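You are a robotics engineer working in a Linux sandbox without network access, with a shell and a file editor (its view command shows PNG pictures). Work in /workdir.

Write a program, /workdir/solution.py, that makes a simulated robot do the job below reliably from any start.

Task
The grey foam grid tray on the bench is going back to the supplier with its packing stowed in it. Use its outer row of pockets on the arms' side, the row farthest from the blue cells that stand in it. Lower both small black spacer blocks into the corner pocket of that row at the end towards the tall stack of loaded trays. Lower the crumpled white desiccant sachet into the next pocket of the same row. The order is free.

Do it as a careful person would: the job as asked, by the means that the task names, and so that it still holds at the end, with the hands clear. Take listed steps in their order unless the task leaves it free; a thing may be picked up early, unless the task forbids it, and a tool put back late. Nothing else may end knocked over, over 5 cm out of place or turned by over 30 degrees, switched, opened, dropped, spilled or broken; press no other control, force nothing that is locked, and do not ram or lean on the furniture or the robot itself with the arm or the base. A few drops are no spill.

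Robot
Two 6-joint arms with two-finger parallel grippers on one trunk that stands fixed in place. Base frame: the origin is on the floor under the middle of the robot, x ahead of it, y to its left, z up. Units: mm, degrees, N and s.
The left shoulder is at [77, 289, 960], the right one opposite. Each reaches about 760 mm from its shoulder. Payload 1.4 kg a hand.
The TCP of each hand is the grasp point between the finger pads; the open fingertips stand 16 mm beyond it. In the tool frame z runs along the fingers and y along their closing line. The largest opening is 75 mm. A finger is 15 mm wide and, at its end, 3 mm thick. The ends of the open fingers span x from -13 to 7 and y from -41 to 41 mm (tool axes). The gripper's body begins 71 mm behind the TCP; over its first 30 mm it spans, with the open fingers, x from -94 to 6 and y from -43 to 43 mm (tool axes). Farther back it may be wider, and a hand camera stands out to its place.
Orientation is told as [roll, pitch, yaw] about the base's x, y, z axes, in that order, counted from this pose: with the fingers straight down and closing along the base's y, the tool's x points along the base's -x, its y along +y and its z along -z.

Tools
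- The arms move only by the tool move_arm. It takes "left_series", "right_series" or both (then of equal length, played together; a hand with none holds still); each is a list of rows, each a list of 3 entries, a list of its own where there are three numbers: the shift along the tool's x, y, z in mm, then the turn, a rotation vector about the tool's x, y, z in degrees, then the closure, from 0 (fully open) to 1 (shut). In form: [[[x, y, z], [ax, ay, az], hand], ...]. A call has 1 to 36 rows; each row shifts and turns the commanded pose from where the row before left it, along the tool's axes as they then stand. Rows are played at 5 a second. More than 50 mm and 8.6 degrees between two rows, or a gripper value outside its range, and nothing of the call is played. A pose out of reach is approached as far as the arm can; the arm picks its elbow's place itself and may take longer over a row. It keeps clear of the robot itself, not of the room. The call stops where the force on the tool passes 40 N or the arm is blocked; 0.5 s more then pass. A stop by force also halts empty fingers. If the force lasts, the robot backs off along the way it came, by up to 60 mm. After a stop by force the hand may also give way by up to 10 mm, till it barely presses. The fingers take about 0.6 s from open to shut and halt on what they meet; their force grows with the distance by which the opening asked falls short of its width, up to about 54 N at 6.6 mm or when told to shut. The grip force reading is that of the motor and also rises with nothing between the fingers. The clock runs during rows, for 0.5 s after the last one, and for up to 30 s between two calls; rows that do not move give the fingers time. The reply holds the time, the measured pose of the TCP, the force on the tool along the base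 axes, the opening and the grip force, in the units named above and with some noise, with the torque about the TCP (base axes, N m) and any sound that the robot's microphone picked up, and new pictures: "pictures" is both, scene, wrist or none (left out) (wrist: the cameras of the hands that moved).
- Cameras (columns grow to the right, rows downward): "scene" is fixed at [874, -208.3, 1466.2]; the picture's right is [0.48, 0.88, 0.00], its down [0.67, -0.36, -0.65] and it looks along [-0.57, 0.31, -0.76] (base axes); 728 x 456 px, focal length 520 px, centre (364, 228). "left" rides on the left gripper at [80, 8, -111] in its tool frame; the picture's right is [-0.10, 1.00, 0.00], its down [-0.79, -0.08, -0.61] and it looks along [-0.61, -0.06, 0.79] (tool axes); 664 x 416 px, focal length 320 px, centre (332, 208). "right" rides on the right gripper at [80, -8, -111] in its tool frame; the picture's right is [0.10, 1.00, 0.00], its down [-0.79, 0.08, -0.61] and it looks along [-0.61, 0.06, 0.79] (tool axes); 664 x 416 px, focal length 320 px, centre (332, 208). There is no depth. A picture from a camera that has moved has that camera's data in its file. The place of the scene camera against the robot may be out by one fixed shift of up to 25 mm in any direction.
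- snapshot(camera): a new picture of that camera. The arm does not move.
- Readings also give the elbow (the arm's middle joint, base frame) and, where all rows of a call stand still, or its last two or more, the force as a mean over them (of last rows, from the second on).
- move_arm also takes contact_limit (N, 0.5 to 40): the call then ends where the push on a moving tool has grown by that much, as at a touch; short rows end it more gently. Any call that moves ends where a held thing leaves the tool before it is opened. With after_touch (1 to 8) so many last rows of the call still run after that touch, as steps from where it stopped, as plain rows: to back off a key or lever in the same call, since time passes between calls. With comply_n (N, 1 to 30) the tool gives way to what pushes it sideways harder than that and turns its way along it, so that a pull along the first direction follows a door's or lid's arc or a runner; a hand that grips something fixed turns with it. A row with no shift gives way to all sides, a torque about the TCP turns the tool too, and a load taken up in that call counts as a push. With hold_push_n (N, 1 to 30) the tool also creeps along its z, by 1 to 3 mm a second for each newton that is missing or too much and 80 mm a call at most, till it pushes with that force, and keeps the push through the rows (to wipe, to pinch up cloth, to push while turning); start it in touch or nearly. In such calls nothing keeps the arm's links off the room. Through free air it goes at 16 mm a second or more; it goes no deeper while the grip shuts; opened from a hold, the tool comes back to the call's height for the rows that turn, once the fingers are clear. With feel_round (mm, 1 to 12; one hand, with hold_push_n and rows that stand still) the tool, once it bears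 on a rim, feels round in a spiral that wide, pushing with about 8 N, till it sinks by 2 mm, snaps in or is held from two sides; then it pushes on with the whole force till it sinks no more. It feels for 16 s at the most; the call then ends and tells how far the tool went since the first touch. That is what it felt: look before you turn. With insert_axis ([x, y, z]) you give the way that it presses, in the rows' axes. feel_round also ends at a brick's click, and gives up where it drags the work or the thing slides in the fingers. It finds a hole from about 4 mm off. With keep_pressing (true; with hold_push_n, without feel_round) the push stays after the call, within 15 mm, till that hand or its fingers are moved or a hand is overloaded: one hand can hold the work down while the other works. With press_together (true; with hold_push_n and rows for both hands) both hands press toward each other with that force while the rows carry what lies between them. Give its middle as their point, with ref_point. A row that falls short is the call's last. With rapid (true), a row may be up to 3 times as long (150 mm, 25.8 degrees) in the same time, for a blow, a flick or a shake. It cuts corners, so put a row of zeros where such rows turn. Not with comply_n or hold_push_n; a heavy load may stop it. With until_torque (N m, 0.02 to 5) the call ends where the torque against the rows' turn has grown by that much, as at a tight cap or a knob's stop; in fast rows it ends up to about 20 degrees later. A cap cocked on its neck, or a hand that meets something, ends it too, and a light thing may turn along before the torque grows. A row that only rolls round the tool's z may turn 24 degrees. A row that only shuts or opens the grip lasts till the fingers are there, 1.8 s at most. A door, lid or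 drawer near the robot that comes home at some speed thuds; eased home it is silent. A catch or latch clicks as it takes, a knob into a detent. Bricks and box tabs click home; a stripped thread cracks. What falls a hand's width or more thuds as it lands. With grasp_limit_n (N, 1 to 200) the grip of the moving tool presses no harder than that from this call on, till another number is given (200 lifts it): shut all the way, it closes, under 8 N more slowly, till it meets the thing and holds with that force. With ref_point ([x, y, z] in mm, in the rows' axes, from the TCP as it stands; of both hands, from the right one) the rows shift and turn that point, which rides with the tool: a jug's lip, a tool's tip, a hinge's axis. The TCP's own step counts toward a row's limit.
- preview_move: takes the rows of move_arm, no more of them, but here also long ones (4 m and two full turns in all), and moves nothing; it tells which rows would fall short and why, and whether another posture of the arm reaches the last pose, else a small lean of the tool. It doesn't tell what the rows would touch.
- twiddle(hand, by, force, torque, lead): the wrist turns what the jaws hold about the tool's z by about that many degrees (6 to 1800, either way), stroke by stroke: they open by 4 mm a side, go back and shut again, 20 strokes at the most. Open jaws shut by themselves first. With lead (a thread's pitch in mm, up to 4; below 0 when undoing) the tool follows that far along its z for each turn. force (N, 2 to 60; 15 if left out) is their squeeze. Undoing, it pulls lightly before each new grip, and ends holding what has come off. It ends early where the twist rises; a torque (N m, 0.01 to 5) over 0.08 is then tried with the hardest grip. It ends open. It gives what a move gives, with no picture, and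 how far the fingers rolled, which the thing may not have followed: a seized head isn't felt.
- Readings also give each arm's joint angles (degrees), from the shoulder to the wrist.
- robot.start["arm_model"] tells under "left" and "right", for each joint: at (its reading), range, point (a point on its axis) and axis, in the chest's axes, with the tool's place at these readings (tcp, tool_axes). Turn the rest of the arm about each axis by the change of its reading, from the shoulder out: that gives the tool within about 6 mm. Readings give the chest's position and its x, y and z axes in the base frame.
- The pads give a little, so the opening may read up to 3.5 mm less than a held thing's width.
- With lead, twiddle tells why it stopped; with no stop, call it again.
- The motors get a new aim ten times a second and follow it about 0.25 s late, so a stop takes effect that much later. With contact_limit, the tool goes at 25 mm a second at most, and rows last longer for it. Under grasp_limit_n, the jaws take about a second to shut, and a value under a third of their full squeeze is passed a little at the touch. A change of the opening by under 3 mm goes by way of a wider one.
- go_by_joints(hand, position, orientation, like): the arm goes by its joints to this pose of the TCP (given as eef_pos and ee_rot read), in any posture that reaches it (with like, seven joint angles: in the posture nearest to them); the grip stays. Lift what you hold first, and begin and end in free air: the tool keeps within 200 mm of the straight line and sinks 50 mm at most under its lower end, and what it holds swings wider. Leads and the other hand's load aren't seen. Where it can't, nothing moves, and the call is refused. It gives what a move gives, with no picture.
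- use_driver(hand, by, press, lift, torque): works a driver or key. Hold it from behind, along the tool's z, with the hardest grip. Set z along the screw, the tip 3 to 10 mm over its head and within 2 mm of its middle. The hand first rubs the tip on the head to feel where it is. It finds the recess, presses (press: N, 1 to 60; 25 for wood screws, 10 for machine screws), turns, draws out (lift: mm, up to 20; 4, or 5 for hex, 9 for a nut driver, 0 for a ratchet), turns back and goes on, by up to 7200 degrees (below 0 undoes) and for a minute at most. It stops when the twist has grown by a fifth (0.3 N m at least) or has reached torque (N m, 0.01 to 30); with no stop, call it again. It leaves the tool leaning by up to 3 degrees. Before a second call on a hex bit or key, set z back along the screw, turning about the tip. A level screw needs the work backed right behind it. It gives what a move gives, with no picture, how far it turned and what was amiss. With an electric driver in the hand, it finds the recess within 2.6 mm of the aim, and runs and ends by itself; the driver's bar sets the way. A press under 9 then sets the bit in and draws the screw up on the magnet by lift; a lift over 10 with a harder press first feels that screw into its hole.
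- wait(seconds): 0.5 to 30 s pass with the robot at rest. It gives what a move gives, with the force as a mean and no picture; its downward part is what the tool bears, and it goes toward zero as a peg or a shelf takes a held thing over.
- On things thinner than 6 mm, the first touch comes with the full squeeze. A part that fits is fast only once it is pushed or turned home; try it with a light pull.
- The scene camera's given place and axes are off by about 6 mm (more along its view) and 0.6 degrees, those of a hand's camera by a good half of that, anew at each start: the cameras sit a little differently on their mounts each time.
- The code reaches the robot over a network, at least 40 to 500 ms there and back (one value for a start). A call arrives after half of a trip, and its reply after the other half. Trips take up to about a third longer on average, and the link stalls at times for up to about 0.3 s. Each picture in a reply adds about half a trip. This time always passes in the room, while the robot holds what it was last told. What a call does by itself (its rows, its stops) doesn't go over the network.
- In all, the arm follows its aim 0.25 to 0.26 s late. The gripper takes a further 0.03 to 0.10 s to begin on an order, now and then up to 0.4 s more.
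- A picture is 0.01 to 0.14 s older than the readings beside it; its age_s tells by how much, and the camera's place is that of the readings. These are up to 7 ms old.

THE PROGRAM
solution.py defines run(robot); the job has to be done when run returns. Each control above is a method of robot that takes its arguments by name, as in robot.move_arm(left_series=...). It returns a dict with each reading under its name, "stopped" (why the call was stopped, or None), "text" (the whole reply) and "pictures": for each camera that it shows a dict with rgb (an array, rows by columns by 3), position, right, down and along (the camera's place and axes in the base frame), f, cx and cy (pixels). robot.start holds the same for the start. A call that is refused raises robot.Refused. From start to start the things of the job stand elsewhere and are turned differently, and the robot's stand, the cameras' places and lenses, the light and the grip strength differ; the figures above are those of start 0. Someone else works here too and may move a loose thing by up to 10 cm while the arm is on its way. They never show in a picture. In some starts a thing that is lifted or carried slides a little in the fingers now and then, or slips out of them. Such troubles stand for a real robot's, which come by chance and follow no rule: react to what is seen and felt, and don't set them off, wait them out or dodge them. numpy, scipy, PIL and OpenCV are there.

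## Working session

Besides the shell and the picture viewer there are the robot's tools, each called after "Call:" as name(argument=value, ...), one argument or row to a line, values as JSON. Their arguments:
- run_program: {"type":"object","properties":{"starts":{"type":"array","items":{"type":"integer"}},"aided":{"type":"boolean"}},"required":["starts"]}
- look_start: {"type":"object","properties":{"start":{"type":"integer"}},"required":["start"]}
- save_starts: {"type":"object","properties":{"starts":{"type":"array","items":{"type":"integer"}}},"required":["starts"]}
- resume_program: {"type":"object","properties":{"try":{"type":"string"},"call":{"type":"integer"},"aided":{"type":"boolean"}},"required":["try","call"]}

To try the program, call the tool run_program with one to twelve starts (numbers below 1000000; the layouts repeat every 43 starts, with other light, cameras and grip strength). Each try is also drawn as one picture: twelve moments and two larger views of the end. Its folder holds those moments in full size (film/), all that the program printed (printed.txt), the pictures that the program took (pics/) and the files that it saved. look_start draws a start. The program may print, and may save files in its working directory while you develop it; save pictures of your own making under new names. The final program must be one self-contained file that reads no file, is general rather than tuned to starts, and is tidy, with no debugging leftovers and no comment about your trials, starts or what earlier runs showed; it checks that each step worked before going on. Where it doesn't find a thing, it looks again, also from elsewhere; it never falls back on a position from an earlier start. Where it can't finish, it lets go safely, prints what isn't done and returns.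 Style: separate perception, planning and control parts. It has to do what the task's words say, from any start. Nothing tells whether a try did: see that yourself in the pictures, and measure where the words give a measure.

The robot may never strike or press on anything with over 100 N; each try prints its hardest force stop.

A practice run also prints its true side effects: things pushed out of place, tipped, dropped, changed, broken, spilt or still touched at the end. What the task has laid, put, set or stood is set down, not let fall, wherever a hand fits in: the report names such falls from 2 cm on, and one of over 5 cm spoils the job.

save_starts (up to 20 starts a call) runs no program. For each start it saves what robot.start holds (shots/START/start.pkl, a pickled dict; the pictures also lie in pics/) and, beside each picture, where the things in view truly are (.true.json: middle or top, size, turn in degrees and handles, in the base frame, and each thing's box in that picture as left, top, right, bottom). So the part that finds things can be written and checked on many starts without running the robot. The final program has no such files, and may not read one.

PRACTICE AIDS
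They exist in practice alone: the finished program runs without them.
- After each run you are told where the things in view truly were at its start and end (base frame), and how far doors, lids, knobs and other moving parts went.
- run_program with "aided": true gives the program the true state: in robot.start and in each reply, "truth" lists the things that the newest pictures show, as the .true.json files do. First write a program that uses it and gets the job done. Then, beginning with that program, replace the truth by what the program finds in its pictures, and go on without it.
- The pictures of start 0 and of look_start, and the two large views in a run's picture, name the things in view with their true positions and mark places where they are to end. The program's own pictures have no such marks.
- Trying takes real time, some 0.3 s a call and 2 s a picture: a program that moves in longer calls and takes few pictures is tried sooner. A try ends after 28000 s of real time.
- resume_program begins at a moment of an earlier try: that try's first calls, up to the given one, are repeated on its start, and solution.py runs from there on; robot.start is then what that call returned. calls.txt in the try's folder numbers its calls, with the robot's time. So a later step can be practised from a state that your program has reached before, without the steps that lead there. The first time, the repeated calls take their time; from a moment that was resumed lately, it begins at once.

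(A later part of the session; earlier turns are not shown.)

```bash
cd /workdir; cat parts/b_vision.py parts/c_locator.py
```

```text
# ======================================================================
# Perception
# ======================================================================

class View:
    """A picture with its camera; `pose` has the columns right, down and along."""

    def __init__(self, picture, pose=None):
        self.rgb = np.asarray(picture["rgb"], np.float32)
        self.shade = cv2.GaussianBlur(np.log(self.rgb.mean(2) + 8.0), (0, 0), 0.6)
        self.white = float(np.percentile(self.shade[::4, ::4], 90))
        tint = cv2.GaussianBlur(np.log((self.rgb[..., 2] + 8.0) / (self.rgb[..., 0] + 8.0)), (0, 0), 1.0)
        self.tint = tint - np.median(tint[self.shade > self.white - 0.2])       # above zero: bluish
        self.cells = cv2.dilate(cv2.erode(np.float32(self.tint > 0.35), np.ones((9, 9))), np.ones((15, 15)))
        self.focal = float(picture["f"])
        self.centre = np.array([picture["cx"], picture["cy"]], float)
        axes = np.stack([picture["right"], picture["down"], picture["along"]], 1)
        self.stated = Pose(picture["position"], Rotation.from_matrix(axes).as_matrix())
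        self.pose = pose or self.stated
        self.blind = np.zeros(self.shade.shape, np.float32)     # 1 where the hand is in the way

    def project(self, points, pose=None):
        """Pixels of points; those behind the lens land far outside the picture."""
        pose = pose or self.pose
        local = (np.asarray(points, float) - pose.p) @ pose.R
        pixels = self.centre + self.focal * local[..., :2] / np.maximum(local[..., 2:], 5.0)
        return np.where(local[..., 2:] > 5.0, pixels, -1e4)

    def rays(self, pixels):
        plane = (np.asarray(pixels, float) - self.centre) / self.focal
        return unit(np.concatenate([plane, np.ones_like(plane[..., :1])], -1)) @ self.pose.R.T

    def sample(self, image, pixels, outside=0.0):
        """Bilinear values of an image at an array of pixels of any shape."""
        flat = (np.asarray(pixels).reshape(-1, 2) - 0.5).astype(np.float32)
        count = len(flat)
        padded = np.zeros((count // 1024 + 1, 1024, 2), np.float32)
        padded.reshape(-1, 2)[:count] = flat
        values = cv2.remap(image, padded, None, cv2.INTER_LINEAR,
                           borderMode=cv2.BORDER_CONSTANT, borderValue=outside)
        return values.reshape((-1,) + image.shape[2:])[:count].reshape(pixels.shape[:-1] + image.shape[2:])

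    def sees(self, pixels):
        return self.sample(self.blind, pixels, outside=1.0) < 0.01

    def paint(self, image, points, value=1.0, pose=None, grow=0):
        """Fill the outline of a convex solid."""
        pixels = self.project(points, pose)
        pixels = pixels[pixels[:, 0] > -9e3]
        if len(pixels) >= 3:
            hull = cv2.convexHull(np.round(pixels - 0.5).astype(np.int32))
            cv2.fillConvexPoly(image, hull, value)
            if grow:
                cv2.polylines(image, [hull], True, value, 2 * grow + 1)


@dataclass
class Edges:
    """Short straight pieces of a model's outline."""

    middle: np.ndarray
    half: np.ndarray
    bright: np.ndarray      # direction towards the brighter side
    either: np.ndarray      # true where either side may be the brighter one

    @classmethod
    def along(cls, lines, length):
        """Cut lines (start, end, bright side, either) into pieces of about this length."""
        pieces = []
        for start, end, bright, either in lines:
            start, run = np.array(start, float), np.subtract(end, start)
            count = max(1, round(np.linalg.norm(run) / length))
            pieces += [(start + run * (k + 0.5) / count, run * 0.42 / count, bright, either)
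                       for k in range(count)]
        return cls(*(np.array(column) for column in zip(*pieces)))

    def moved(self, pose):
        return Edges(pose.apply(self.middle), self.half @ pose.R.T, self.bright @ pose.R.T, self.either)

    def __getitem__(self, index):
        return Edges(self.middle[index], self.half[index], self.bright[index], self.either[index])


def mouth_lines(row, column):
    (x, y), (length, width), (mx, my) = MOUTH_HALF, POCKET_HALF, PITCH * (row, column)
    sides = [((mx - length, my + s * y, 0), (mx + length, my + s * y, 0), (0, s, 0), False) for s in (-1, 1)]
    ends = [((mx + s * x, my - width, 0), (mx + s * x, my + width, 0), (s, 0, 0), False) for s in (-1, 1)]
    return sides + ends


def tray_edges():
    """The mouths of the pockets and the two near outer edges of the tray's top."""
    lines = [line for cell in np.ndindex(*GRID) for line in mouth_lines(*cell)]
    cx, cy = TRAY_CORNER
    lines.append(((cx, cy + 18, -2), (cx, cy + 1000, -2), (1, 0, 0), True))
    lines.append(((cx + 18, cy, -2), (cx + 900, cy, -2), (0, 1, 0), True))
    return Edges.along(lines, 26.0)


def finger_edges():
    """The outline of the open fingers as the hand's own camera sees it."""
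    lines = []
    for s in (-1, 1):
        outer = [(FINGER_FRONT, s * (FULL_OPENING / 2 + thick), z) for z, thick, _ in FINGER_PROFILE[:8]]
        inner = [(back, s * FULL_OPENING / 2, z) for z, _, back in FINGER_PROFILE[:6]]
        lines += [(a, b, (0, s, 0), False) for a, b in zip(outer, outer[1:])]
        lines += [(a, b, (0, -s, 0), False) for a, b in zip(inner, inner[1:])]
        lines.append((outer[0], (FINGER_FRONT,) + inner[0][1:], (0, 0, 1), False))
    return Edges.along(lines, 100.0)


TRAY_EDGES = tray_edges()
FINGER_EDGES = finger_edges()


@dataclass
class Match:
    """Result of aligning a model: the nudge found, its covariance and its support."""

    change: np.ndarray
    covariance: np.ndarray
    support: float          # weighted count of pieces that lie on an edge of the picture
    share: float            # their part of all pieces in view


def trace_edges(view, edges, reach, softness):
    """For each piece in view, the strongest step across it within `reach` pixels."""
    ends = view.project(np.stack([edges.middle - edges.half, edges.middle + edges.half], 1))
    middle = view.project(edges.middle)
    run = ends[:, 1] - ends[:, 0]
    usable = view.sees(ends).all(1) & view.sees(middle) & (np.linalg.norm(run, axis=1) > 2.5)
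    index = np.flatnonzero(usable)
    ends, middle, run = ends[index], middle[index], run[index]
    normal = unit(run[:, ::-1] * [-1, 1])
    scale = ((view.project(edges.middle[index] + edges.bright[index]) - middle) * normal).sum(1)
    normal *= np.where(scale < 0, -1.0, 1.0)[:, None]
    grain = np.clip(np.abs(scale) * softness, 1.0, 4.0)
    span = np.maximum(reach * np.clip(np.abs(scale) * softness, 1.0, 3.0), 2.0 * grain)
    steps = np.linspace(-1, 1, int(np.clip(3 * reach, 8, 32)) | 1)
    line = ends[:, :1] + run[:, None] * np.linspace(0, 1, 10)[:, None]

    def profile(shift):
        offsets = (span[:, None] * steps + shift[:, None])[..., None] * normal[:, None]
        return view.sample(view.shade, line[:, None] + offsets[:, :, None], np.nan).mean(2)

    contrast = np.nan_to_num(profile(grain) - profile(-grain))
    contrast = np.where(edges.either[index, None], np.abs(contrast), contrast)
    peak = np.argmax((contrast * np.exp(-0.5 * steps ** 2))[:, 1:-1], 1) + 1
    before, at, after = (contrast[np.arange(len(peak)), peak + k] for k in (-1, 0, 1))
    fraction = np.clip(0.5 * (before - after) / np.minimum(before - 2 * at + after, -1e-6), -1, 1)
    offset = span * (steps[peak] + fraction * (steps[1] - steps[0]))
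    weight = np.clip((at - 0.03) / 0.1, 0, 1)
    return index, middle + offset[:, None] * normal, normal, weight, grain


def align(view, edges, pivot, covariance, reaches, start=None, softness=0.6):
    """Nudge a model about a pivot, within a prior covariance, onto the picture's edges."""
    change = np.zeros(6) if start is None else np.array(start, float)
    prior = information = np.linalg.inv(covariance)
    centred = edges.moved(Pose(-pivot))
    support = share = 0.0
    for reach in reaches:
        placed = centred.moved(Pose(pivot).nudged(change))
        index, found, normal, weight, grain = trace_edges(view, placed, reach, softness)
        if len(index) < 4:
            return Match(np.zeros(6), covariance, 0.0, 0.0)
        tolerance = grain * max(0.6, reach / 5)
        for _ in range(4):
            arm = centred.middle[index] @ rotation(change[3:]).T
            points = pivot + change[:3] + arm
            local = (points - view.pose.p) @ view.pose.R
            slope = np.column_stack([normal, -(normal * local[:, :2]).sum(1) / local[:, 2]])
            slope = (view.focal * slope / local[:, 2:]) @ view.pose.R.T
            jacobian = np.hstack([slope, np.radians(np.cross(arm, slope))])
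            miss = ((found - view.project(points)) * normal).sum(1)
            trust = weight / (tolerance ** 2 + miss ** 2) / 4
            information = prior + jacobian.T @ (jacobian * trust[:, None])
            change = change + np.linalg.solve(information, jacobian.T @ (trust * miss) - prior @ change)
        support = float((weight * np.exp(-0.5 * (miss / (0.8 * grain)) ** 2)).sum())
        share = support / len(index)
    return Match(change, np.linalg.inv(information), support, share)


def register(view, anchor, covariance, seeds):
    """Place a camera against the tray.

    `anchor` is a pose fixed to the camera, uncertain by `covariance`; `seeds` are
    nudges of it to start from.  Returns the best match as a nudge of the anchor.
    """
    def opposite(change):
        """Moving the anchor one way looks like moving the tray the other way."""
        return np.concatenate([-rotation(-change[3:]) @ change[:3], -change[3:]])

    spread = np.sqrt(np.diag(covariance))
    widest = view.focal * np.radians(spread[3:].max()) + 2.0 * spread[:3].max()
    reaches = [r for r in (11, 7) if r < 1.3 * widest] + [5, 3, 2]
    prior = np.linalg.inv(covariance)
    matches = []
    for seed in seeds:
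        matches.append(align(view, TRAY_EDGES, anchor.p, covariance, reaches, opposite(seed)))
        best = max(matches, key=lambda m: m.support - 0.25 * m.change @ prior @ m.change)
        if len(matches) >= 5 and best.share > 0.65:
            break
    best.change = opposite(best.change)
    return best


def search_tray(view, turns):
    """Likely tray poses in the base frame, best first, by correlating plan views.

    `turns` are trial rotations of the camera.  Each result is the tray pose as it
    would be with the camera as stated.
    """
    cell = 5.0
    xs, ys = np.arange(0.0, 1500.0, cell), np.arange(-550.0, 1100.0, cell)
    plane = np.stack(np.broadcast_arrays(xs[:, None], ys, RIM_ABOVE_FLOOR), -1)
    corner = TRAY_CORNER - 10
    templates = np.zeros((4, 140, 150), np.float32)
    for along in np.linspace(-1, 1, 5):
        cells = np.round(((TRAY_EDGES.middle + along * TRAY_EDGES.half)[:, :2] - corner) / cell).astype(int)
        for (i, j), bright, either in zip(cells, TRAY_EDGES.bright, TRAY_EDGES.either):
            if i < templates.shape[1] and j < templates.shape[2]:
                axis = int(bright[1] != 0)
                templates[axis + 2 * either, i, j] = bright[axis]
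    found = []
    for spin in turns:
        pose = Pose(view.stated.p, rotation(spin) @ view.stated.R)
        pixels = view.project(plane, pose)
        seen = cv2.erode(view.sees(pixels).astype(np.float32), np.ones((5, 5)))
        plan = cv2.GaussianBlur(view.sample(view.shade, pixels), (0, 0), 0.8)
        slopes = [np.tanh(np.gradient(plan, axis=axis) / 0.05) * seen for axis in (0, 1)]
        slopes = [a * np.clip(1.2 - np.abs(b), 0, 1) for a, b in (slopes, slopes[::-1])]
        layers = slopes + [np.abs(slope) for slope in slopes] + [seen]
        kernels = list(templates) + [-0.15 * np.abs(templates).sum(0)]
        score = sum(cv2.matchTemplate(cv2.GaussianBlur(layer.astype(np.float32), (0, 0), 0.8), kernel, cv2.TM_CCORR)
                    for layer, kernel in zip(layers, kernels))
        for _ in range(2):
            i, j = np.unravel_index(np.argmax(score), score.shape)
            tray = Pose([xs[i] - corner[0], ys[j] - corner[1], RIM_ABOVE_FLOOR])
            found.append((score[i, j], view.stated @ pose.inverse() @ tray))
            score[max(i - 8, 0):i + 9, max(j - 8, 0):j + 9] = -np.inf
    return [tray for _, tray in sorted(found, key=lambda item: -item[0])]


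def lock_on_grid(view, turns):
    """Set a camera's pose against the pocket grid, up to whole pockets; true if that worked."""
    covariance = np.diag(np.array([8.0, 8.0, 15.0, 2.0, 2.0, 2.0]) ** 2)
    results = []
    for tray in search_tray(view, turns)[:5]:
        view.pose = tray.inverse() @ view.stated
        along = view.pose.R[:, 2]
        focus = Pose(view.pose.p - along * view.pose.p[2] / min(along[2], -0.3))
        match = register(view, focus, covariance, [np.zeros(6)])
        results.append((match, focus.nudged(match.change) @ focus.inverse() @ view.pose))
    match, view.pose = max(results, key=lambda result: result[0].support * result[0].share)
    return match.support > 30 and match.share > 0.4


def corner_evidence(view):
    """For a camera locked on the grid: how well each pocket passes as the corner one."""
    rows, columns = range(-2, 4), range(-4, 8)
    seen = np.zeros((len(rows), len(columns)))
    for i, j in np.ndindex(*seen.shape):
        edges = Edges.along(mouth_lines(rows[i], columns[j]), 26.0)
        index, found, normal, weight, grain = trace_edges(view, edges, 3, 0.6)
        miss = ((found - view.project(edges.middle[index])) * normal).sum(1)
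        seen[i, j] = (weight * np.exp(-0.5 * (miss / grain) ** 2) - 0.35).sum()
    beyond = seen[::-1, ::-1].cumsum(0).cumsum(1)[::-1, ::-1]
    offsets = [(*(PITCH * (row, column)), 0.0) for row in rows for column in columns]
    return np.array(offsets), beyond.ravel() - beyond.max()


def find_tray(views, anchors):
    """The tray's pose in the base frame by a vote of cameras, or None if it stays in doubt.

    Each view is locked on the grid and its anchor is the point near which its stated
    pose is best.  The views' poses end up in the tray frame.
    """
    ballots = []
    for view, anchor in zip(views, anchors):
        offsets, evidence = corner_evidence(view)
        placed = (view.pose @ view.stated.inverse()).apply(anchor)
        ballots.append((anchor - placed + offsets, offsets, evidence))
    if not ballots:
        return None
    origins = np.vstack([origin for origin, _, _ in ballots])
    votes = np.zeros(len(origins))
    for origin, _, evidence in ballots:
        gaps = np.linalg.norm(origins[:, None, :2] - origin[:, :2], axis=-1)
        votes += np.where(gaps.min(1) < 50, np.maximum(evidence[gaps.argmin(1)], -25), -25)
    best = origins[votes.argmax()]
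    rivals = np.linalg.norm(origins[:, :2] - best[:2], axis=1) > 70
    if votes.max() - votes[rivals].max() < 4:
        return None
    agreed = []
    for view, (origin, offsets, _) in zip(views, ballots):
        nearest = np.linalg.norm(origin - best, axis=1).argmin()
        view.pose = view.pose.shifted(-offsets[nearest])
        agreed += [origin[nearest, :2]] * bool(np.linalg.norm((origin[nearest] - best)[:2]) < 50)
    return Pose([*np.mean(agreed, 0), RIM_ABOVE_FLOOR])


def blind_to_hand(view, mount, opening):
    """Mark the pixels that the fingers and their carriage cover."""
    for s in (-1, 1):
        sections = [[(x, s * (opening / 2 + y), z) for x in (FINGER_FRONT, back) for y in (0, thick)]
                    for z, thick, back in FINGER_PROFILE]
        for upper, lower in zip(sections, sections[1:]):
            view.paint(view.blind, upper + lower, pose=mount, grow=4)
    carriage = [(x, y, z) for x in (FINGER_FRONT + 2, -60) for y in (-62, 62) for z in (-61, -100)]
    view.paint(view.blind, carriage, pose=mount, grow=4)


def blind_to_arms(view, tools, frame):
    """Mark the pixels that the arms cover in a fixed camera; `frame` is the base's pose."""
    for side, tool in tools.items():
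        kinematics = Kinematics(side)
        joints = kinematics.chain(kinematics.joints(tool)[0])[1]
        for start, end in zip(joints, joints[1:]):
            view.paint(view.blind, frame.apply(np.vstack([box_corners(48.0) + start, box_corners(48.0) + end])))
        view.paint(view.blind, (frame @ tool).apply(box_corners([70, 80, 100]) + [-40, 0, -70]))
        view.paint(view.blind, (frame @ tool).apply(box_corners([60, 30, 30]) + [50, 0, -111]))


def calibrate_mount(view, mount):
    """The camera's true pose in the tool frame, from the open fingers in its picture."""
    view.pose = mount
    spread = np.array([3.0, 3.0, 3.0, 0.35, 0.35, 0.35])
    match = align(view, FINGER_EDGES, mount.p, np.diag(spread ** 2), (11, 7, 5, 3, 2), softness=0.3)
    fingers = Pose(mount.p).nudged(match.change) @ Pose(-mount.p)
    return fingers.inverse() @ mount


class Locator:
    """Where the hands truly are in the tray frame: a Kalman filter over the readings' errors.

    The state holds the error of the tray's pose and, for each arm, an offset and a
    slope for each joint and a local rest that fades as the hand moves on.
    """

    TRAY_SPREAD = [12.0, 12.0, 4.0, 1.5]
    JOINT_SPREAD = [0.8, 2.0, 2.5, 3.0, 2.2, 2.5] + [1.2] * 6
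    LOCAL_SPREAD = np.array([2.0, 2.0, 2.0, 0.3, 0.3, 0.3])
    LOCAL_RANGE = 300.0
    MIDDLE = np.array([0.0, 35.0, 60.0, 60.0, 0.0, 0.0])

    def __init__(self, tray, readings):
        self.tray = tray
        self.kinematics = {side: Kinematics(side) for side in SIDE_SIGN}
        self.slots = {"right": slice(4, 22), "left": slice(22, 40)}
        self.last_fix = dict(readings)
        self.state = np.zeros(40)
        self.covariance = np.diag(np.square(self.TRAY_SPREAD + 2 * (self.JOINT_SPREAD + list(self.LOCAL_SPREAD))))
        for side, read in readings.items():             # the fingertips are only some mm off
            effect = self._effect(side, read)[:3]
            effect[:, :4] = 0
            spread = effect @ self.covariance
            self.covariance -= spread.T @ np.linalg.solve(spread @ effect.T + 49.0 * np.eye(3), spread)

    def _effect(self, side, read):
        """How the state shows as a nudge of the tool."""
        angles = self.kinematics[side].joints(read)[0]
        _, points, axes = self.kinematics[side].chain(angles)
        jacobian = np.hstack([np.radians(np.cross(axes, read.p - points)), axes]).T
        effect = np.zeros((6, 40))
        effect[:3, :3] = np.eye(3)
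        effect[:, 3] = [*np.radians(np.cross(UP, read.p - self.tray.p)), *UP]
        effect[:, self.slots[side]] = np.hstack([jacobian, jacobian * np.radians(angles - self.MIDDLE), np.eye(6)])
        return effect

    def _carried(self, side, read):
        """The state and its covariance as they hold at this reading."""
        travel = np.linalg.norm(self.last_fix[side].change_to(read) * [1, 1, 1, 3, 3, 3])
        kept = np.exp(-(travel + 10.0) / self.LOCAL_RANGE)
        local = slice(self.slots[side].stop - 6, self.slots[side].stop)
        scale, noise = np.ones(40), np.zeros(40)
        scale[local], noise[local] = kept, (1 - kept ** 2) * self.LOCAL_SPREAD ** 2
        return scale * self.state, np.outer(scale, scale) * self.covariance + np.diag(noise)

    def tray_pose(self):
        """The tray in the base frame, by the best knowledge."""
        return self.tray @ Pose(self.state[:3], rotation(self.state[3] * UP)).inverse()

    def locate(self, side, read):
        """The true pose that goes with a reading."""
        error = self._effect(side, read) @ self._carried(side, read)[0]
        return (self.tray.inverse() @ read).nudged(error)

    def aim(self, side, true):
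        """The reading that goes with a true pose."""
        read = self.tray @ true
        for _ in range(4):
            read = read.nudged(self.locate(side, read).change_to(true))
        return read

    def fix(self, side, read, view, mount, guess=None):
        """Learn from a hand camera's picture and set its pose; true if the tray was matched."""
        state, covariance = self._carried(side, read)
        effect = self._effect(side, read)
        expected = effect @ covariance @ effect.T
        tool = self.locate(side, read)
        view.pose = tool @ mount
        seeds = np.random.default_rng(0).multivariate_normal(np.zeros(6), expected, 30)
        seeds[0] = 0
        if guess is not None:
            seeds[1] = tool.change_to(guess @ mount.inverse())
        match = register(view, tool, expected, seeds)
        if match.support < 10 or match.share < 0.45 or match.change @ np.linalg.solve(expected, match.change) > 45:
            return False
        gain = np.linalg.solve(expected, effect @ covariance).T
        self.state = state + gain @ match.change
        self.covariance = covariance - gain @ (expected - match.covariance) @ gain.T
        self.last_fix[side] = read
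        view.pose = self.locate(side, read) @ mount
        return True
```

```bash
cd /workdir; cat parts/d_things.py
```

```text
def box_edge_table():
    """Middle, direction and the two adjoining face normals of a unit box's edges."""
    axes = np.eye(3)
    table = [(a * axes[j] + b * axes[k], axes[i], a * axes[j], b * axes[k])
             for i, j, k in ((0, 1, 2), (1, 2, 0), (2, 0, 1)) for a in (-1, 1) for b in (-1, 1)]
    return [np.array(column) for column in zip(*table)]


BOX_EDGES = box_edge_table()
SURE, LIKELY, PRESENT = 0.8, 0.6, 0.36      # fits that do for a new find, a doubtful one, a thing just set down
EDGE_ROUNDING = 1.0         # by how much a block's rounded edges draw its outline in
BLOCK_FACES = ((BLOCK_HALF, 0.0), (BLOCK_HALF[[0, 2, 1]], 0.08), (BLOCK_HALF[[2, 1, 0]], 0.12))
RESTING_SPREAD = (8.0, 8.0, 2.0, 1.0, 1.0, 10.0)        # how far a block may be from where it is thought
STOWED_SPREAD = (4.0, 4.0, 1.0, 0.5, 0.5, 4.0)
CLOSE_SPREAD = (6.0, 6.0, 2.5, 1.0, 1.0, 4.0)
HELD_SPREAD = (6.0, 1.0, 5.0, 2.0, 8.0, 2.0)


def box_outline(pose, half, eye, pieces):
    """The edges of a box that show from `eye`, cut into pieces.

    Returns their middles, half runs, directions to the brighter side, and whether they
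    are creases between the top and a side rather than part of the silhouette.
    """
    middle, run, first, second = BOX_EDGES
    half = half - EDGE_ROUNDING
    back = np.swapaxes(pose.R, -1, -2)
    local_eye = turn(back, eye - pose.p)[..., None, :]
    sight = unit(local_eye - middle * half)
    facing = np.stack([(sight * first).sum(-1), (sight * second).sum(-1)])
    crease = (facing > 0.12).all(0) & (middle[:, 2] > 0)
    shown = crease | ((facing[0] > 0) != (facing[1] > 0))
    order = np.argsort(~shown, axis=-1, kind="stable")[..., :8]
    shown, crease = (np.take_along_axis(flags, order, -1) for flags in (shown, crease))
    middle, run = middle[order] * half, run[order] * half * shown[..., None]
    bright = unit(np.cross(run, local_eye - middle))
    bright *= np.sign((bright * np.where(crease[..., None], UP, middle)).sum(-1, keepdims=True))
    places = (2 * np.arange(pieces) + 1.0) / pieces - 1
    points = np.concatenate([middle + place * run for place in places], -2)
    runs, bright = (np.concatenate([vectors] * pieces, -2) @ back for vectors in (run / pieces, bright))
    return pose.apply(points), runs, bright, np.concatenate([crease] * pieces, -1)


def hidden_by_tray(points, eye):
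    """Whether the tray stands between points and the eye."""
    rise = np.maximum(eye[2] - points[..., 2:], 1e-6)
    run = (eye - points) * np.clip(-points[..., 2:] / rise, 0, 1)
    middle, _ = pocket_offset(points)
    through_mouth = (np.abs((points + run)[..., :2] - middle) < MOUTH_HALF - 1.5).all(-1)
    across_top = over_tray(points + run + 2.0) | over_tray(points + run / 2 + 2.0)
    return (points[..., 2] < 0) & np.where(over_tray(points), ~through_mouth, across_top)


def hidden_by_things(points, eye, things):
    """Whether any of the things stands between points and the eye."""
    hidden = np.zeros(points.shape[:-1], bool)
    for thing in things:
        start, end = ((p - thing.pose.p) @ thing.pose.R for p in (eye, points))
        run = np.where(np.abs(end - start) < 1e-6, 1e-6, end - start)
        low, high = (-thing.half - 2 - start) / run, (thing.half + 2 - start) / run
        entry, leave = np.minimum(low, high).max(-1), np.maximum(low, high).min(-1)
        hidden |= (entry < leave) & (entry < 1.6) & (leave > 0)
    return hidden


def in_sight(view, points, others):
    eye = view.pose.p
    return view.sees(view.project(points)) & ~hidden_by_tray(points, eye) & ~hidden_by_things(points, eye, others)


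def outline_fit(view, pose, half, others, margin, pieces):
    """How well block poses explain sharp edges round a dark patch; 1 at best."""
    points, runs, bright, _ = box_outline(pose, half, view.pose.p, pieces)
    darker, lighter = (view.sample(view.shade, view.project(points + s * margin * bright)) for s in (-1, 1))
    contrast = np.clip((lighter - darker) / 0.25, -1, 1)
    evidence = np.maximum(contrast, -0.6 * contrast)
    length = np.linalg.norm(np.cross(runs, unit(points - view.pose.p)), axis=-1)
    weight = in_sight(view, points + margin * bright, others) * length / length.sum(-1, keepdims=True)
    return (weight * evidence).sum(-1) / np.maximum(weight.sum(-1), 0.7)


def top_flaws(view, pose, half, others):
    """How much speaks against an even, dark, colourless top at block poses; 0 at best."""
    top = pose.apply(np.array([(x, y, 1) for x in (-0.6, 0, 0.6) for y in (-0.5, 0.5)]) * half)
    shown, pixels = in_sight(view, top, others), view.project(top)
    shade, tint = view.sample(view.shade, pixels), view.sample(view.tint, pixels)

    def mean(values):
        return (values * shown).sum(-1) / np.maximum(shown.sum(-1), 1)

    uneven = np.clip((mean(np.abs(shade - mean(shade)[..., None])) - 0.07) / 0.2, 0, 1)
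    pale = np.clip((mean(shade - view.white + 0.35)) / 0.4, 0, 1)
    coloured = np.clip((np.abs(mean(tint)) - 0.06) / 0.15, 0, 1)
    return uneven + pale + coloured


def fit_outline(view, block, others, spread, reaches):
    """Draw a block onto its edges in the picture, within a spread along its own axes."""
    frame = np.kron(np.eye(2), block.pose.R)
    covariance = frame @ np.diag(np.square(spread)) @ frame.T
    change = np.zeros(6)
    for reach in reaches:
        pose = block.pose.nudged(change)
        points, runs, bright, crease = box_outline(pose, block.half, view.pose.p, 5)
        edges = Edges(points, 0.8 * runs, bright, crease)[in_sight(view, points, others)]
        change = align(view, edges.moved(block.pose @ pose.inverse()), block.pose.p, covariance, [reach], change).change
    pose = block.pose.nudged(change)
    pixel = np.linalg.norm(pose.p - view.pose.p) / view.focal
    return block.at(pose, float(outline_fit(view, pose, block.half, others, 1.0 + 1.3 * pixel, 6)))


def fit_block(view, block, others, spread=RESTING_SPREAD, reaches=(7, 5, 3, 2)):
    """Fit a block's outline, and judge its top as well."""
    block = fit_outline(view, block, others, spread, reaches)
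    return block.at(block.pose, block.quality - float(top_flaws(view, block.pose, block.half, others)))


def resting_places(xs, ys, half):
    """Poses in which a block with these half sizes can rest on the bench or the tray."""
    x, y, yaw = (grid.ravel() for grid in np.meshgrid(xs, ys, np.arange(-90.0, 90.0, 15.0)))
    flat = Pose(np.stack([x, y, 0 * x + half[2]], 1), attitude(yaw))
    reach = np.abs(flat.R[:, :2]) @ half
    offset = np.abs(pocket_offset(flat.p)[1])
    in_pocket = (offset + reach < POCKET_HALF + 6).all(1)
    beside = (flat.p[:, :2] + reach < TRAY_CORNER + 6).any(1)
    on_top = over_tray(flat.p) & ~(offset + reach / 2 < POCKET_HALF).all(1)
    levels = ((beside, -TRAY_HEIGHT), (in_pocket, -POCKET_DEPTH), (on_top, 0.0))
    return Pose(np.vstack([flat.p[chosen] + level * UP for chosen, level in levels]),
                np.vstack([flat.R[chosen] for chosen, _ in levels]))


def find_blocks(view, low, high, others=(), count=2):
    """The best block-like things whose middles lie between two corners, best first."""
    xs, ys = (np.arange(a, b + 1.0, 7.0) for a, b in zip(low, high))
    candidates = []
    for half, handicap in BLOCK_FACES:
        poses = resting_places(xs, ys, half)
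        tops = poses.p + half[2] * UP
        pixels = view.project(tops)
        dark = (view.sample(view.shade, pixels) < view.white - 0.2) & (np.abs(view.sample(view.tint, pixels)) < 0.12)
        poses = poses[dark & in_sight(view, tops, others)]
        scores = outline_fit(view, poses, half, others, 5.0, 2) - top_flaws(view, poses, half, others)
        for _ in range(4 + 3 * count):
            if not len(scores) or scores.max() < 0.3:
                break
            best = poses[scores.argmax()]
            block = fit_block(view, Thing(BLOCK, best, half), others)
            block.quality -= handicap
            candidates.append(block)
            scores[np.linalg.norm(poses.p - best.p, axis=1) < 13] = -1
    found = []
    for block in sorted(candidates, key=lambda block: -block.quality):
        apart = all(np.linalg.norm(block.pose.p - other.pose.p) > 26 for other in (*others, *found))
        if apart and not hidden_by_things(block.pose.p, view.pose.p, found):
            found.append(block)
    return found[:count]


def sachet_fit(view, pose, others):
    """How well sachet poses explain a bluish, printed patch in grey surroundings; about 1 at best."""
    size = SACHET_HALF + [3.0, -1.0, 4.0]
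    sight = unit(turn(np.swapaxes(pose.R, -1, -2), view.pose.p - pose.p) / size)
    first = unit(np.cross(sight, [0.6, 0.7, 0.4]))
    angles = np.linspace(0, 2 * np.pi, 20, endpoint=False)[:, None]
    ring = (np.cos(angles) * first[..., None, :] + np.sin(angles) * np.cross(sight, first)[..., None, :]) * size
    inside = pose.apply(np.concatenate([ring * part for part in (0.25, 0.55, 0.85)], -2))
    outside = pose.apply(ring + 11.0 * unit(ring))
    means = []
    for points in (outside, inside):
        pixels = view.project(points)
        shown = in_sight(view, points, others) & (view.sample(view.cells, pixels) < 0.01)
        tint = view.sample(view.tint, pixels) * shown
        means.append(np.clip(tint, -0.01, 0.08).sum(-1) / np.maximum(shown.sum(-1), 0.45 * shown.shape[-1]))
    printed = np.clip((tint.max(-1) - 0.05) / 0.06, 0, 1)
    return printed * (means[1] - means[0]) / 0.06


def sachet_places(low, high):
    """Poses in which the sachet can stand in its slot or a pocket, or lie on the tray or the bench."""
    height, thickness = SACHET_HALF[2], SACHET_HALF[1]
    places = [(*SLOT_CENTRE, height - SLOT_DEPTH, 0, 0, 0)]
    for x in np.arange(low[0], high[0], 8.0):
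        for y in PITCH[1] * np.arange(3):
            if abs(pocket_offset(np.array([x, y]))[1][0]) < POCKET_HALF[0] - 45 and x > -POCKET_HALF[0]:
                places += [(x, y + shift, height - POCKET_DEPTH, 0, 0, lean)
                           for shift in (-12, -6, 0, 6, 12) for lean in (-20, 0, 20)]
        for y in np.arange(low[1], high[1], 8.0):
            level = 0.0 if over_tray(np.array([x, y])) else -TRAY_HEIGHT
            places += [(x, y, level + thickness, yaw, 0, 90) for yaw in (0, 90)]
    places = np.array(places)
    return Pose(places[:, :3], attitude(*places[:, 3:].T))


def find_sachet(view, low, high, others):
    """The most sachet-like thing whose middle lies between two corners, in a list."""
    poses = sachet_places(low, high)
    within = ((poses.p[:, :2] >= low) & (poses.p[:, :2] <= high)).all(1)
    poses = poses[within & (view.sample(view.tint, view.project(poses.p + 12 * UP)) > 0.015)]
    if not len(poses.p):
        return []
    lying = np.abs(poses.R[:, 2, 1]) > 0.7
    scores = sachet_fit(view, poses, others) - 0.1 * lying
    return [Thing(SACHET, poses[scores.argmax()], SACHET_HALF, float(scores.max()))]


def find_things(view, kind, low, high, others, count):
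    if kind is SACHET:
        return find_sachet(view, low, high, others)
    return find_blocks(view, low, high, others, count)


def refind(view, thing, others):
    """A known thing as a new view shows it, in its place or near by; None if it does not."""
    least = PRESENT if thing.stowed() else LIKELY
    if thing.kind is SACHET:
        same, enough = thing.at(thing.pose, float(sachet_fit(view, thing.pose, others))), 0.5
    elif thing.stowed():
        same, enough = fit_block(view, thing, others, STOWED_SPREAD, (5, 3, 2)), PRESENT
    else:
        same, enough = fit_block(view, thing, others, RESTING_SPREAD, (11, 7, 5, 3, 2)), SURE
    if same.quality > enough:
        return same
    near_by = find_things(view, thing.kind, thing.pose.p[:2] - 30, thing.pose.p[:2] + 30, others, 1)
    candidates = [other for other in near_by if other.quality > LIKELY] + [same] * (same.quality > least)
    return max(candidates, key=lambda candidate: candidate.quality, default=None)


def refind_close(view, thing, others):
    """A thing just ahead of the fingers, in the hand's shadow; None if it is not there."""
    if thing.kind is SACHET:
        return thing if sachet_fit(view, thing.pose, others) > 0.2 else None
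    seen = fit_outline(view, thing, others, CLOSE_SPREAD, (11, 7, 5, 3, 2))
    return seen if seen.quality > 0.5 and seen.near(thing, 14.0) else None


def refind_in_hand(view, load, mount):
    """A held thing in the tool frame, as the hand's camera shows it."""
    if load.kind is not BLOCK:
        return load
    tool = view.pose @ mount.inverse()
    seen = fit_outline(view, load.at(tool @ load.pose), (), HELD_SPREAD, (15, 11, 7, 5, 3, 2))
    return load.at(tool.inverse() @ seen.pose, seen.quality) if seen.quality > 0.55 else load
```

```bash
cd /workdir; cat parts/f_planning.py
```

```text
# ======================================================================
# Planning
# ======================================================================

RELEASE_GAP = 7.0       # by how much the fingers open beyond a thing's width


def minimise(cost, low, high, guess=None, hopeless=np.inf):
    """Evolve a population inside bounds; `cost` takes one row for each variable."""
    low, high = np.array(low, float), np.array(high, float)
    random = np.random.default_rng(0)
    samples = random.uniform(low, high, (700, len(low)))
    if guess is not None:
        samples[:350] = np.clip(guess + random.normal(0, 0.04, (350, len(low))) * (high - low), low, high)
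    costs = cost(*samples.T)
    for generation in range(32):
        order = np.argsort(costs)[:28]
        samples, costs = samples[order], costs[order]
        if generation > 6 and costs[0] > hopeless * (1 + 60 * 0.75 ** generation):
            break
        parent, plus, minus = samples[random.integers(0, [[14], [28], [28]], (3, 160))]
        noise = random.normal(0, 0.07 * 0.9 ** generation, parent.shape) * (high - low)
        children = np.clip((parent + samples[:14].mean(0)) / 2 + 0.8 * (plus - minus) + noise, low, high)
        samples, costs = np.vstack([samples, children]), np.concatenate([costs, cost(*children.T)])
    return samples[costs.argmin()], float(costs.min())


def shortfall(value, wanted):
    return np.maximum(wanted - value, 0.0) ** 2


def box_distance(x, y, z, half):
    x, y, z = np.abs(x) - half[0], np.abs(y) - half[1], np.abs(z) - half[2]
    outside = np.sqrt(np.maximum(x, 0) ** 2 + np.maximum(y, 0) ** 2 + np.maximum(z, 0) ** 2)
    return outside + np.minimum(np.maximum(np.maximum(x, y), z), 0)


def tray_distance(x, y, z):
    """Signed distance from the foam."""
    half = np.float32([*TRAY_SIZE / 2, TRAY_HEIGHT / 2])
    middle = np.float32(TRAY_CORNER) + half[:2]
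    distance = box_distance(x - middle[0], y - middle[1], z + half[2], half)
    pitch = np.float32(PITCH)
    pocket = [v - np.maximum(np.round(v / step), 0) * step for v, step in zip((x, y), pitch)]
    slot = [v - centre for v, centre in zip((x, y), np.float32(SLOT_CENTRE))]
    for (u, v), size, depth in ((pocket, POCKET_HALF, POCKET_DEPTH), (slot, SLOT_HALF, SLOT_DEPTH)):
        wall = np.minimum(float(size[0]) - np.abs(u), float(size[1]) - np.abs(v))
        cavity = np.where(wall > 0, np.hypot(wall, np.maximum(z, 0)), wall)
        distance = np.maximum(distance, np.minimum(cavity, z + depth))
    return distance


def clearance(points, things, radii=0.0):
    """The least distance of each set of spheres from the tray, the bench and the things."""
    points = np.ascontiguousarray(np.moveaxis(points, -1, 0), np.float32)
    distance = np.minimum(tray_distance(*points), points[2] + TRAY_HEIGHT)
    for thing in things:
        local = np.tensordot(np.float32(thing.pose.R.T), points, 1)
        origin = np.float32(thing.pose.p @ thing.pose.R)
        distance = np.minimum(distance, box_distance(*map(np.subtract, local, origin), np.float32(thing.half)))
    return (distance - radii).min(-1)


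def hand_spheres(side):
    """Spheres that outline a shut hand: middle, radius, and the way each moves as it opens."""
    rows = []
    for s in (-1, 1):
        for z, thick, back in FINGER_PROFILE[[0, 2, 3, 4, 5, 6, 8]]:
            rows += [(x, s * thick, z, 0, s) for x in np.linspace(back - 2, FINGER_FRONT, 2 + (back < -40))]
            rows += [(x, 0, z, 0, s) for x in (back, FINGER_FRONT) if z >= 0]
        rows += [(x, s * 40, -80, 11, 0) for x in (-87, -44, -1)]
    rows += [(x, 0, -80, 11, 0) for x in (-87, -1)]
    rows += [(-43, 0, z, 33, 0) for z in (-115, -166)]
    rows += [(x, SIDE_SIGN[side] * x / 10, z, radius, 0)            # the camera on its bracket
             for x, z, radius in ((86, -119, 22), (55, -118, 10), (22, -118, 10))]
    table = np.array(rows, float)
    return table[:, :3], np.float32(table[:, 3]), np.outer(table[:, 4], [0, 0.5, 0])


def body_points(thing):
    """Points all over a thing, in its own frame."""
    return (np.array(list(np.ndindex(3, 3, 3))) - 1) * thing.half * thing.kind.taper


def room_cost(room, wanted):
    """Cost of the tightest of several clearances (rows), each with the room wanted there."""
    wanted = np.reshape(wanted, (-1, 1))
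    return (shortfall(room, wanted) + shortfall(room, 2 * wanted) / 30).max(0)


@dataclass
class Target:
    """The stretch of its pocket in which a thing's middle may end; better from `best_from` on."""

    low: float
    high: float
    best_from: float = -np.inf


@dataclass
class Pick:
    opening: float
    hover: Pose
    grasp: Pose
    lifted: Pose
    held: Pose          # the thing in the tool frame


@dataclass
class Place:
    above: Pose
    release: Pose
    rest: Pose          # of the thing


@dataclass
class Transfer:
    """One arm's way of taking a thing to its pocket."""

    side: str
    thing: Thing
    target: Target
    pick: Pick
    variables: np.ndarray
    cost: float


class Planner:
    """Finds tool poses, in the tray frame, that one arm can reach with room round the hand."""

    CARRY_HEIGHT = 28.0     # of a carried thing's underside over the rim
    PICK_LOW, PICK_HIGH = (-35, -25, 3, -15, -10), (35, 25, 14, 20, 40)
    PLACE_LOW, PLACE_HIGH = (-6, -18, -20, -14, -10), (6, 18, 20, 14, 25)

    def __init__(self, side, locator):
        self.side, self.locator = side, locator
        self.kinematics = Kinematics(side)
        self.spheres = hand_spheres(side)

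    def joints(self, tool):
        return self.kinematics.joints(self.locator.tray_pose() @ tool)

    def reach_cost(self, *tools):
        slack = np.min([self.joints(tool)[1] for tool in tools], 0)
        return 2.0 * shortfall(slack, 7.0) + shortfall(slack, 25.0) / 300

    def hand_room(self, tool, opening, things, shifts=np.zeros((1, 1, 3))):
        """Clearance of the hand at a batch of poses, one row for each shift of them."""
        middles, radii, spread = self.spheres
        points = tool.apply(middles + np.multiply.outer(opening, spread))
        return clearance(points + shifts[:, :, None], things, radii)

    def pick(self, thing, along, over, tilt, twist, lean, gap, slant, lift_slant):
        """The poses of a grasp; the thing turns into line with the fingers as they shut."""
        aligned = thing.pose @ Pose(np.zeros(3), attitude(twist, 0.0, lean))
        in_thing = Pose(np.stack([along, 0 * along, over], -1), attitude(0.0, tilt) @ FINGERS_DOWN)
        grasp = aligned @ in_thing
        back, up = (turn(aligned.R, attitude(0.0, angle)[..., 2]) for angle in (tilt - slant, lift_slant))
        retreat = np.clip((45.0 - grasp.p[..., 2]) / np.maximum(back[..., 2], 0.1), 95.0, 200.0)
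        underside = aligned.p[..., 2] - np.abs(aligned.R[..., 2, :]) @ (thing.half * thing.kind.taper)
        rise = (self.CARRY_HEIGHT - underside) / np.maximum(up[..., 2], 0.1)
        width = 2 * thing.half[1] / np.cos(np.radians(twist)) + 20 * np.abs(np.tan(np.radians(twist)))
        return Pick(np.minimum(width + 2 * gap, FULL_OPENING), grasp.shifted(back * retreat[..., None]), grasp,
                    grasp.shifted(up * rise[..., None]), in_thing.inverse())

    def pick_cost(self, thing, others, pick, along, over, tilt, twist, lean, slant, lift_slant):
        approach = np.multiply.outer([0.0, 0.2, 0.5, 1.0], pick.hover.p - pick.grasp.p)
        lift = np.multiply.outer([0.15, 0.4, 0.7], pick.lifted.p - pick.grasp.p)
        body = (pick.grasp @ pick.held).apply(body_points(thing))
        cost = self.reach_cost(pick.hover, pick.grasp, pick.lifted)
        cost += room_cost(self.hand_room(pick.grasp, pick.opening, [thing, *others], approach), [5, 6, 8, 18])
        cost += room_cost(self.hand_room(pick.grasp, 2 * thing.half[1], others, lift[1:2]), 8)
        cost += room_cost(clearance(body + lift[:, :, None], others), [1, 4, 6])
        tip = np.stack([along + 15 * np.sin(np.radians(tilt)), over - 15 * np.cos(np.radians(tilt))])
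        if thing.kind is BLOCK:         # enough of the pads on its sides
            depth = thing.half[2] - tip[1] - thing.half[1] * np.abs(np.sin(np.radians(lean)))
            cost += shortfall(depth, 12.0) + shortfall(depth, 16.0) / 15
            cost += shortfall(thing.half[0] - np.abs(tip[0]), 13.0) + (along / 15) ** 2
        else:                           # the pads near its thickest part
            cost += (np.hypot(*(tip + [along, over]) / 2) / 14) ** 4
        return cost + (twist ** 2 + lean ** 2) / 70 + (slant ** 2 + lift_slant ** 2) / 600

    def place(self, thing, held, x, y, yaw, pitch, lean, slant):
        """The poses of setting a held thing on the floor of its pocket."""
        axes = attitude(yaw, pitch, lean)
        height = np.abs(axes[..., 2, :]) @ (thing.half * thing.kind.taper) - POCKET_DEPTH
        rest = Pose(np.stack([x, y, height], -1) + [*thing.kind.pocket, 0.0], axes)
        release = rest @ held.inverse()
        up = attitude(0.0, slant)[..., 2]
        return Place(release.shifted(up * (self.CARRY_HEIGHT + POCKET_DEPTH) / up[..., 2:]), release, rest)

    def place_cost(self, thing, held, target, others, x, y, yaw, pitch, lean, slant):
        place = self.place(thing, held, x, y, yaw, pitch, lean, slant)
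        descent = np.multiply.outer([0.0, 0.3, 0.65, 1.0], place.above.p - place.release.p)
        body = place.rest.apply(body_points(thing))
        body[..., 2] = np.maximum(body[..., 2], 2 * thing.kind.play - POCKET_DEPTH)
        hand = self.hand_room(place.release, 2 * thing.half[1] + RELEASE_GAP, others, descent[[0, 1, 3]])
        cost = self.reach_cost(place.above, place.release) + room_cost(hand, [4, 5, 15])
        cost += room_cost(clearance(body + descent[:3, :, None], others), thing.kind.play)
        return cost + shortfall(x, target.best_from) / 12 + (yaw ** 2 + pitch ** 2 + lean ** 2) / 70 + slant ** 2 / 300

    def transfer(self, thing, target, others, guess=None, hopeless=np.inf):
        """The best grasp, chosen together with the way of setting down that it allows."""
        def cost(along, over, tilt, twist, lean, gap, slant, lift_slant, *placing):
            pick = self.pick(thing, along, over, tilt, twist, lean, gap, slant, lift_slant)
            return (self.pick_cost(thing, others, pick, along, over, tilt, twist, lean, slant, lift_slant)
                    + self.place_cost(thing, pick.held, target, others, *placing))

        best, total = minimise(cost, (*thing.kind.grip_low, *self.PICK_LOW, target.low, *self.PLACE_LOW),
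                               (*thing.kind.grip_high, *self.PICK_HIGH, target.high, *self.PLACE_HIGH),
                               guess, hopeless)
        return Transfer(self.side, thing, target, self.pick(thing, *best[:8]), best, total)

    def setting_down(self, transfer, held, others):
        """The best way of setting down for the hold as it turned out."""
        thing, target = transfer.thing, transfer.target
        best, _ = minimise(lambda *placing: self.place_cost(thing, held, target, others, *placing),
                           (target.low, *self.PLACE_LOW), (target.high, *self.PLACE_HIGH), transfer.variables[8:])
        return self.place(thing, held, *best)

    def viewpoint(self, point, distance, things, mount):
        """Cost and tool pose for looking down at a point, just past the fingertips."""
        ranges, yaw, tilt = (grid.ravel() for grid in np.meshgrid(
            distance * np.linspace(0.7, 1.3, 7), np.arange(-60.0, 61.0, 10.0), np.arange(-10.0, 46.0, 5.0)))
        axes = attitude(yaw, tilt) @ FINGERS_DOWN
        in_tool = mount.apply(ranges[:, None] * unit(np.array([0.0, -0.34, 1.0])))
        tools = Pose(point - turn(axes, in_tool), axes)
        costs = self.reach_cost(tools) + room_cost(self.hand_room(tools, FULL_OPENING, things), 40) / 4
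        costs += shortfall(tools.p[:, 2], 60.0) / 10 + (8 * (ranges / distance - 1)) ** 2
        costs += (yaw / 15) ** 2 + (tilt / 10) ** 2
        return float(costs.min()), tools[costs.argmin()]

    def arch(self, start, goal, opening, things, load=None):
        """By how many degrees the shoulder should rise in mid-way for a clear path between poses."""
        first, last = self.joints(start)[0], self.joints(goal)[0]
        part = np.linspace(0, 1, 25)
        heights, costs = (0, 2, 4, 7, 10, 14, 20, 28), []
        for height in heights:
            tools = self.locator.tray_pose().inverse() @ self.kinematics.chain(arched(first, last, height, part))[0]
            room = self.hand_room(tools, opening, things)[0]
            if load is not None:
                room = np.minimum(room, clearance((tools @ load.pose).apply(body_points(load)), things))
            wanted = np.minimum(32.0, np.minimum(room[0] + 60 * part, room[-1] + 60 * (1 - part)))
            costs.append(shortfall(room, wanted).max() + height)
        return heights[int(np.argmin(costs))]


def arched(first, last, height, part):
    """Joint angles part of the way between two postures, with the shoulder raised in between."""
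    angles = first + (last - first) * part[:, None]
    angles[:, 1] -= height * np.sin(np.pi * part)
    return angles


def free_stretch(block):
    """The stretch of the corner pocket that a block in it leaves for the other's middle, or None."""
    extent = np.abs(block.pose.R[0]) @ block.half + BLOCK_HALF[0]
    end = POCKET_HALF[0] - BLOCK_HALF[0]
    x = block.pose.p[0]
    low, high = (-end, x - extent) if x > 0 else (x + extent, end)
    return Target(low, high) if high - low > 4 else None


def tasks(things):
    """The things that can be moved next, each with its target; the sachet comes first."""
    sachets = [thing for thing in things if thing.kind is SACHET and not thing.stowed()]
    blocks = [thing for thing in things if thing.kind is BLOCK and not thing.stowed()]
    stowed = [thing for thing in things if thing.kind is BLOCK and thing.stowed()]
    far_end = Target(24.0, 48.0, best_from=38.0)
    if blocks and stowed:
        stretch = free_stretch(stowed[0])
        block_tasks = [(blocks[0], stretch) if stretch else (stowed[0], far_end)]
    else:
        block_tasks = [(block, far_end) for block in blocks]
    return [[(sachet, Target(-28.0, 28.0)) for sachet in sachets], block_tasks]


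def next_transfer(planners, things, worst, postponed=None):
    """The easiest next transfer by either arm, or None if none costs less than `worst`."""
    for group in sorted(tasks(things), key=lambda group: any(thing.kind is postponed for thing, _ in group)):
        options = []
        for thing, target in group:
            others = [other for other in things if other is not thing]
            for half_turns in range(2):
                turned = thing.at(thing.pose @ Pose(R=attitude(180.0 * half_turns)))
                for planner in planners.values():
                    hopeless = min([worst] + [option.cost for option in options])
                    options.append(planner.transfer(turned, target, others, hopeless=hopeless))
        best = min(options, key=lambda option: option.cost, default=None)
        if best is not None and best.cost < worst:
            return best
    return None
```

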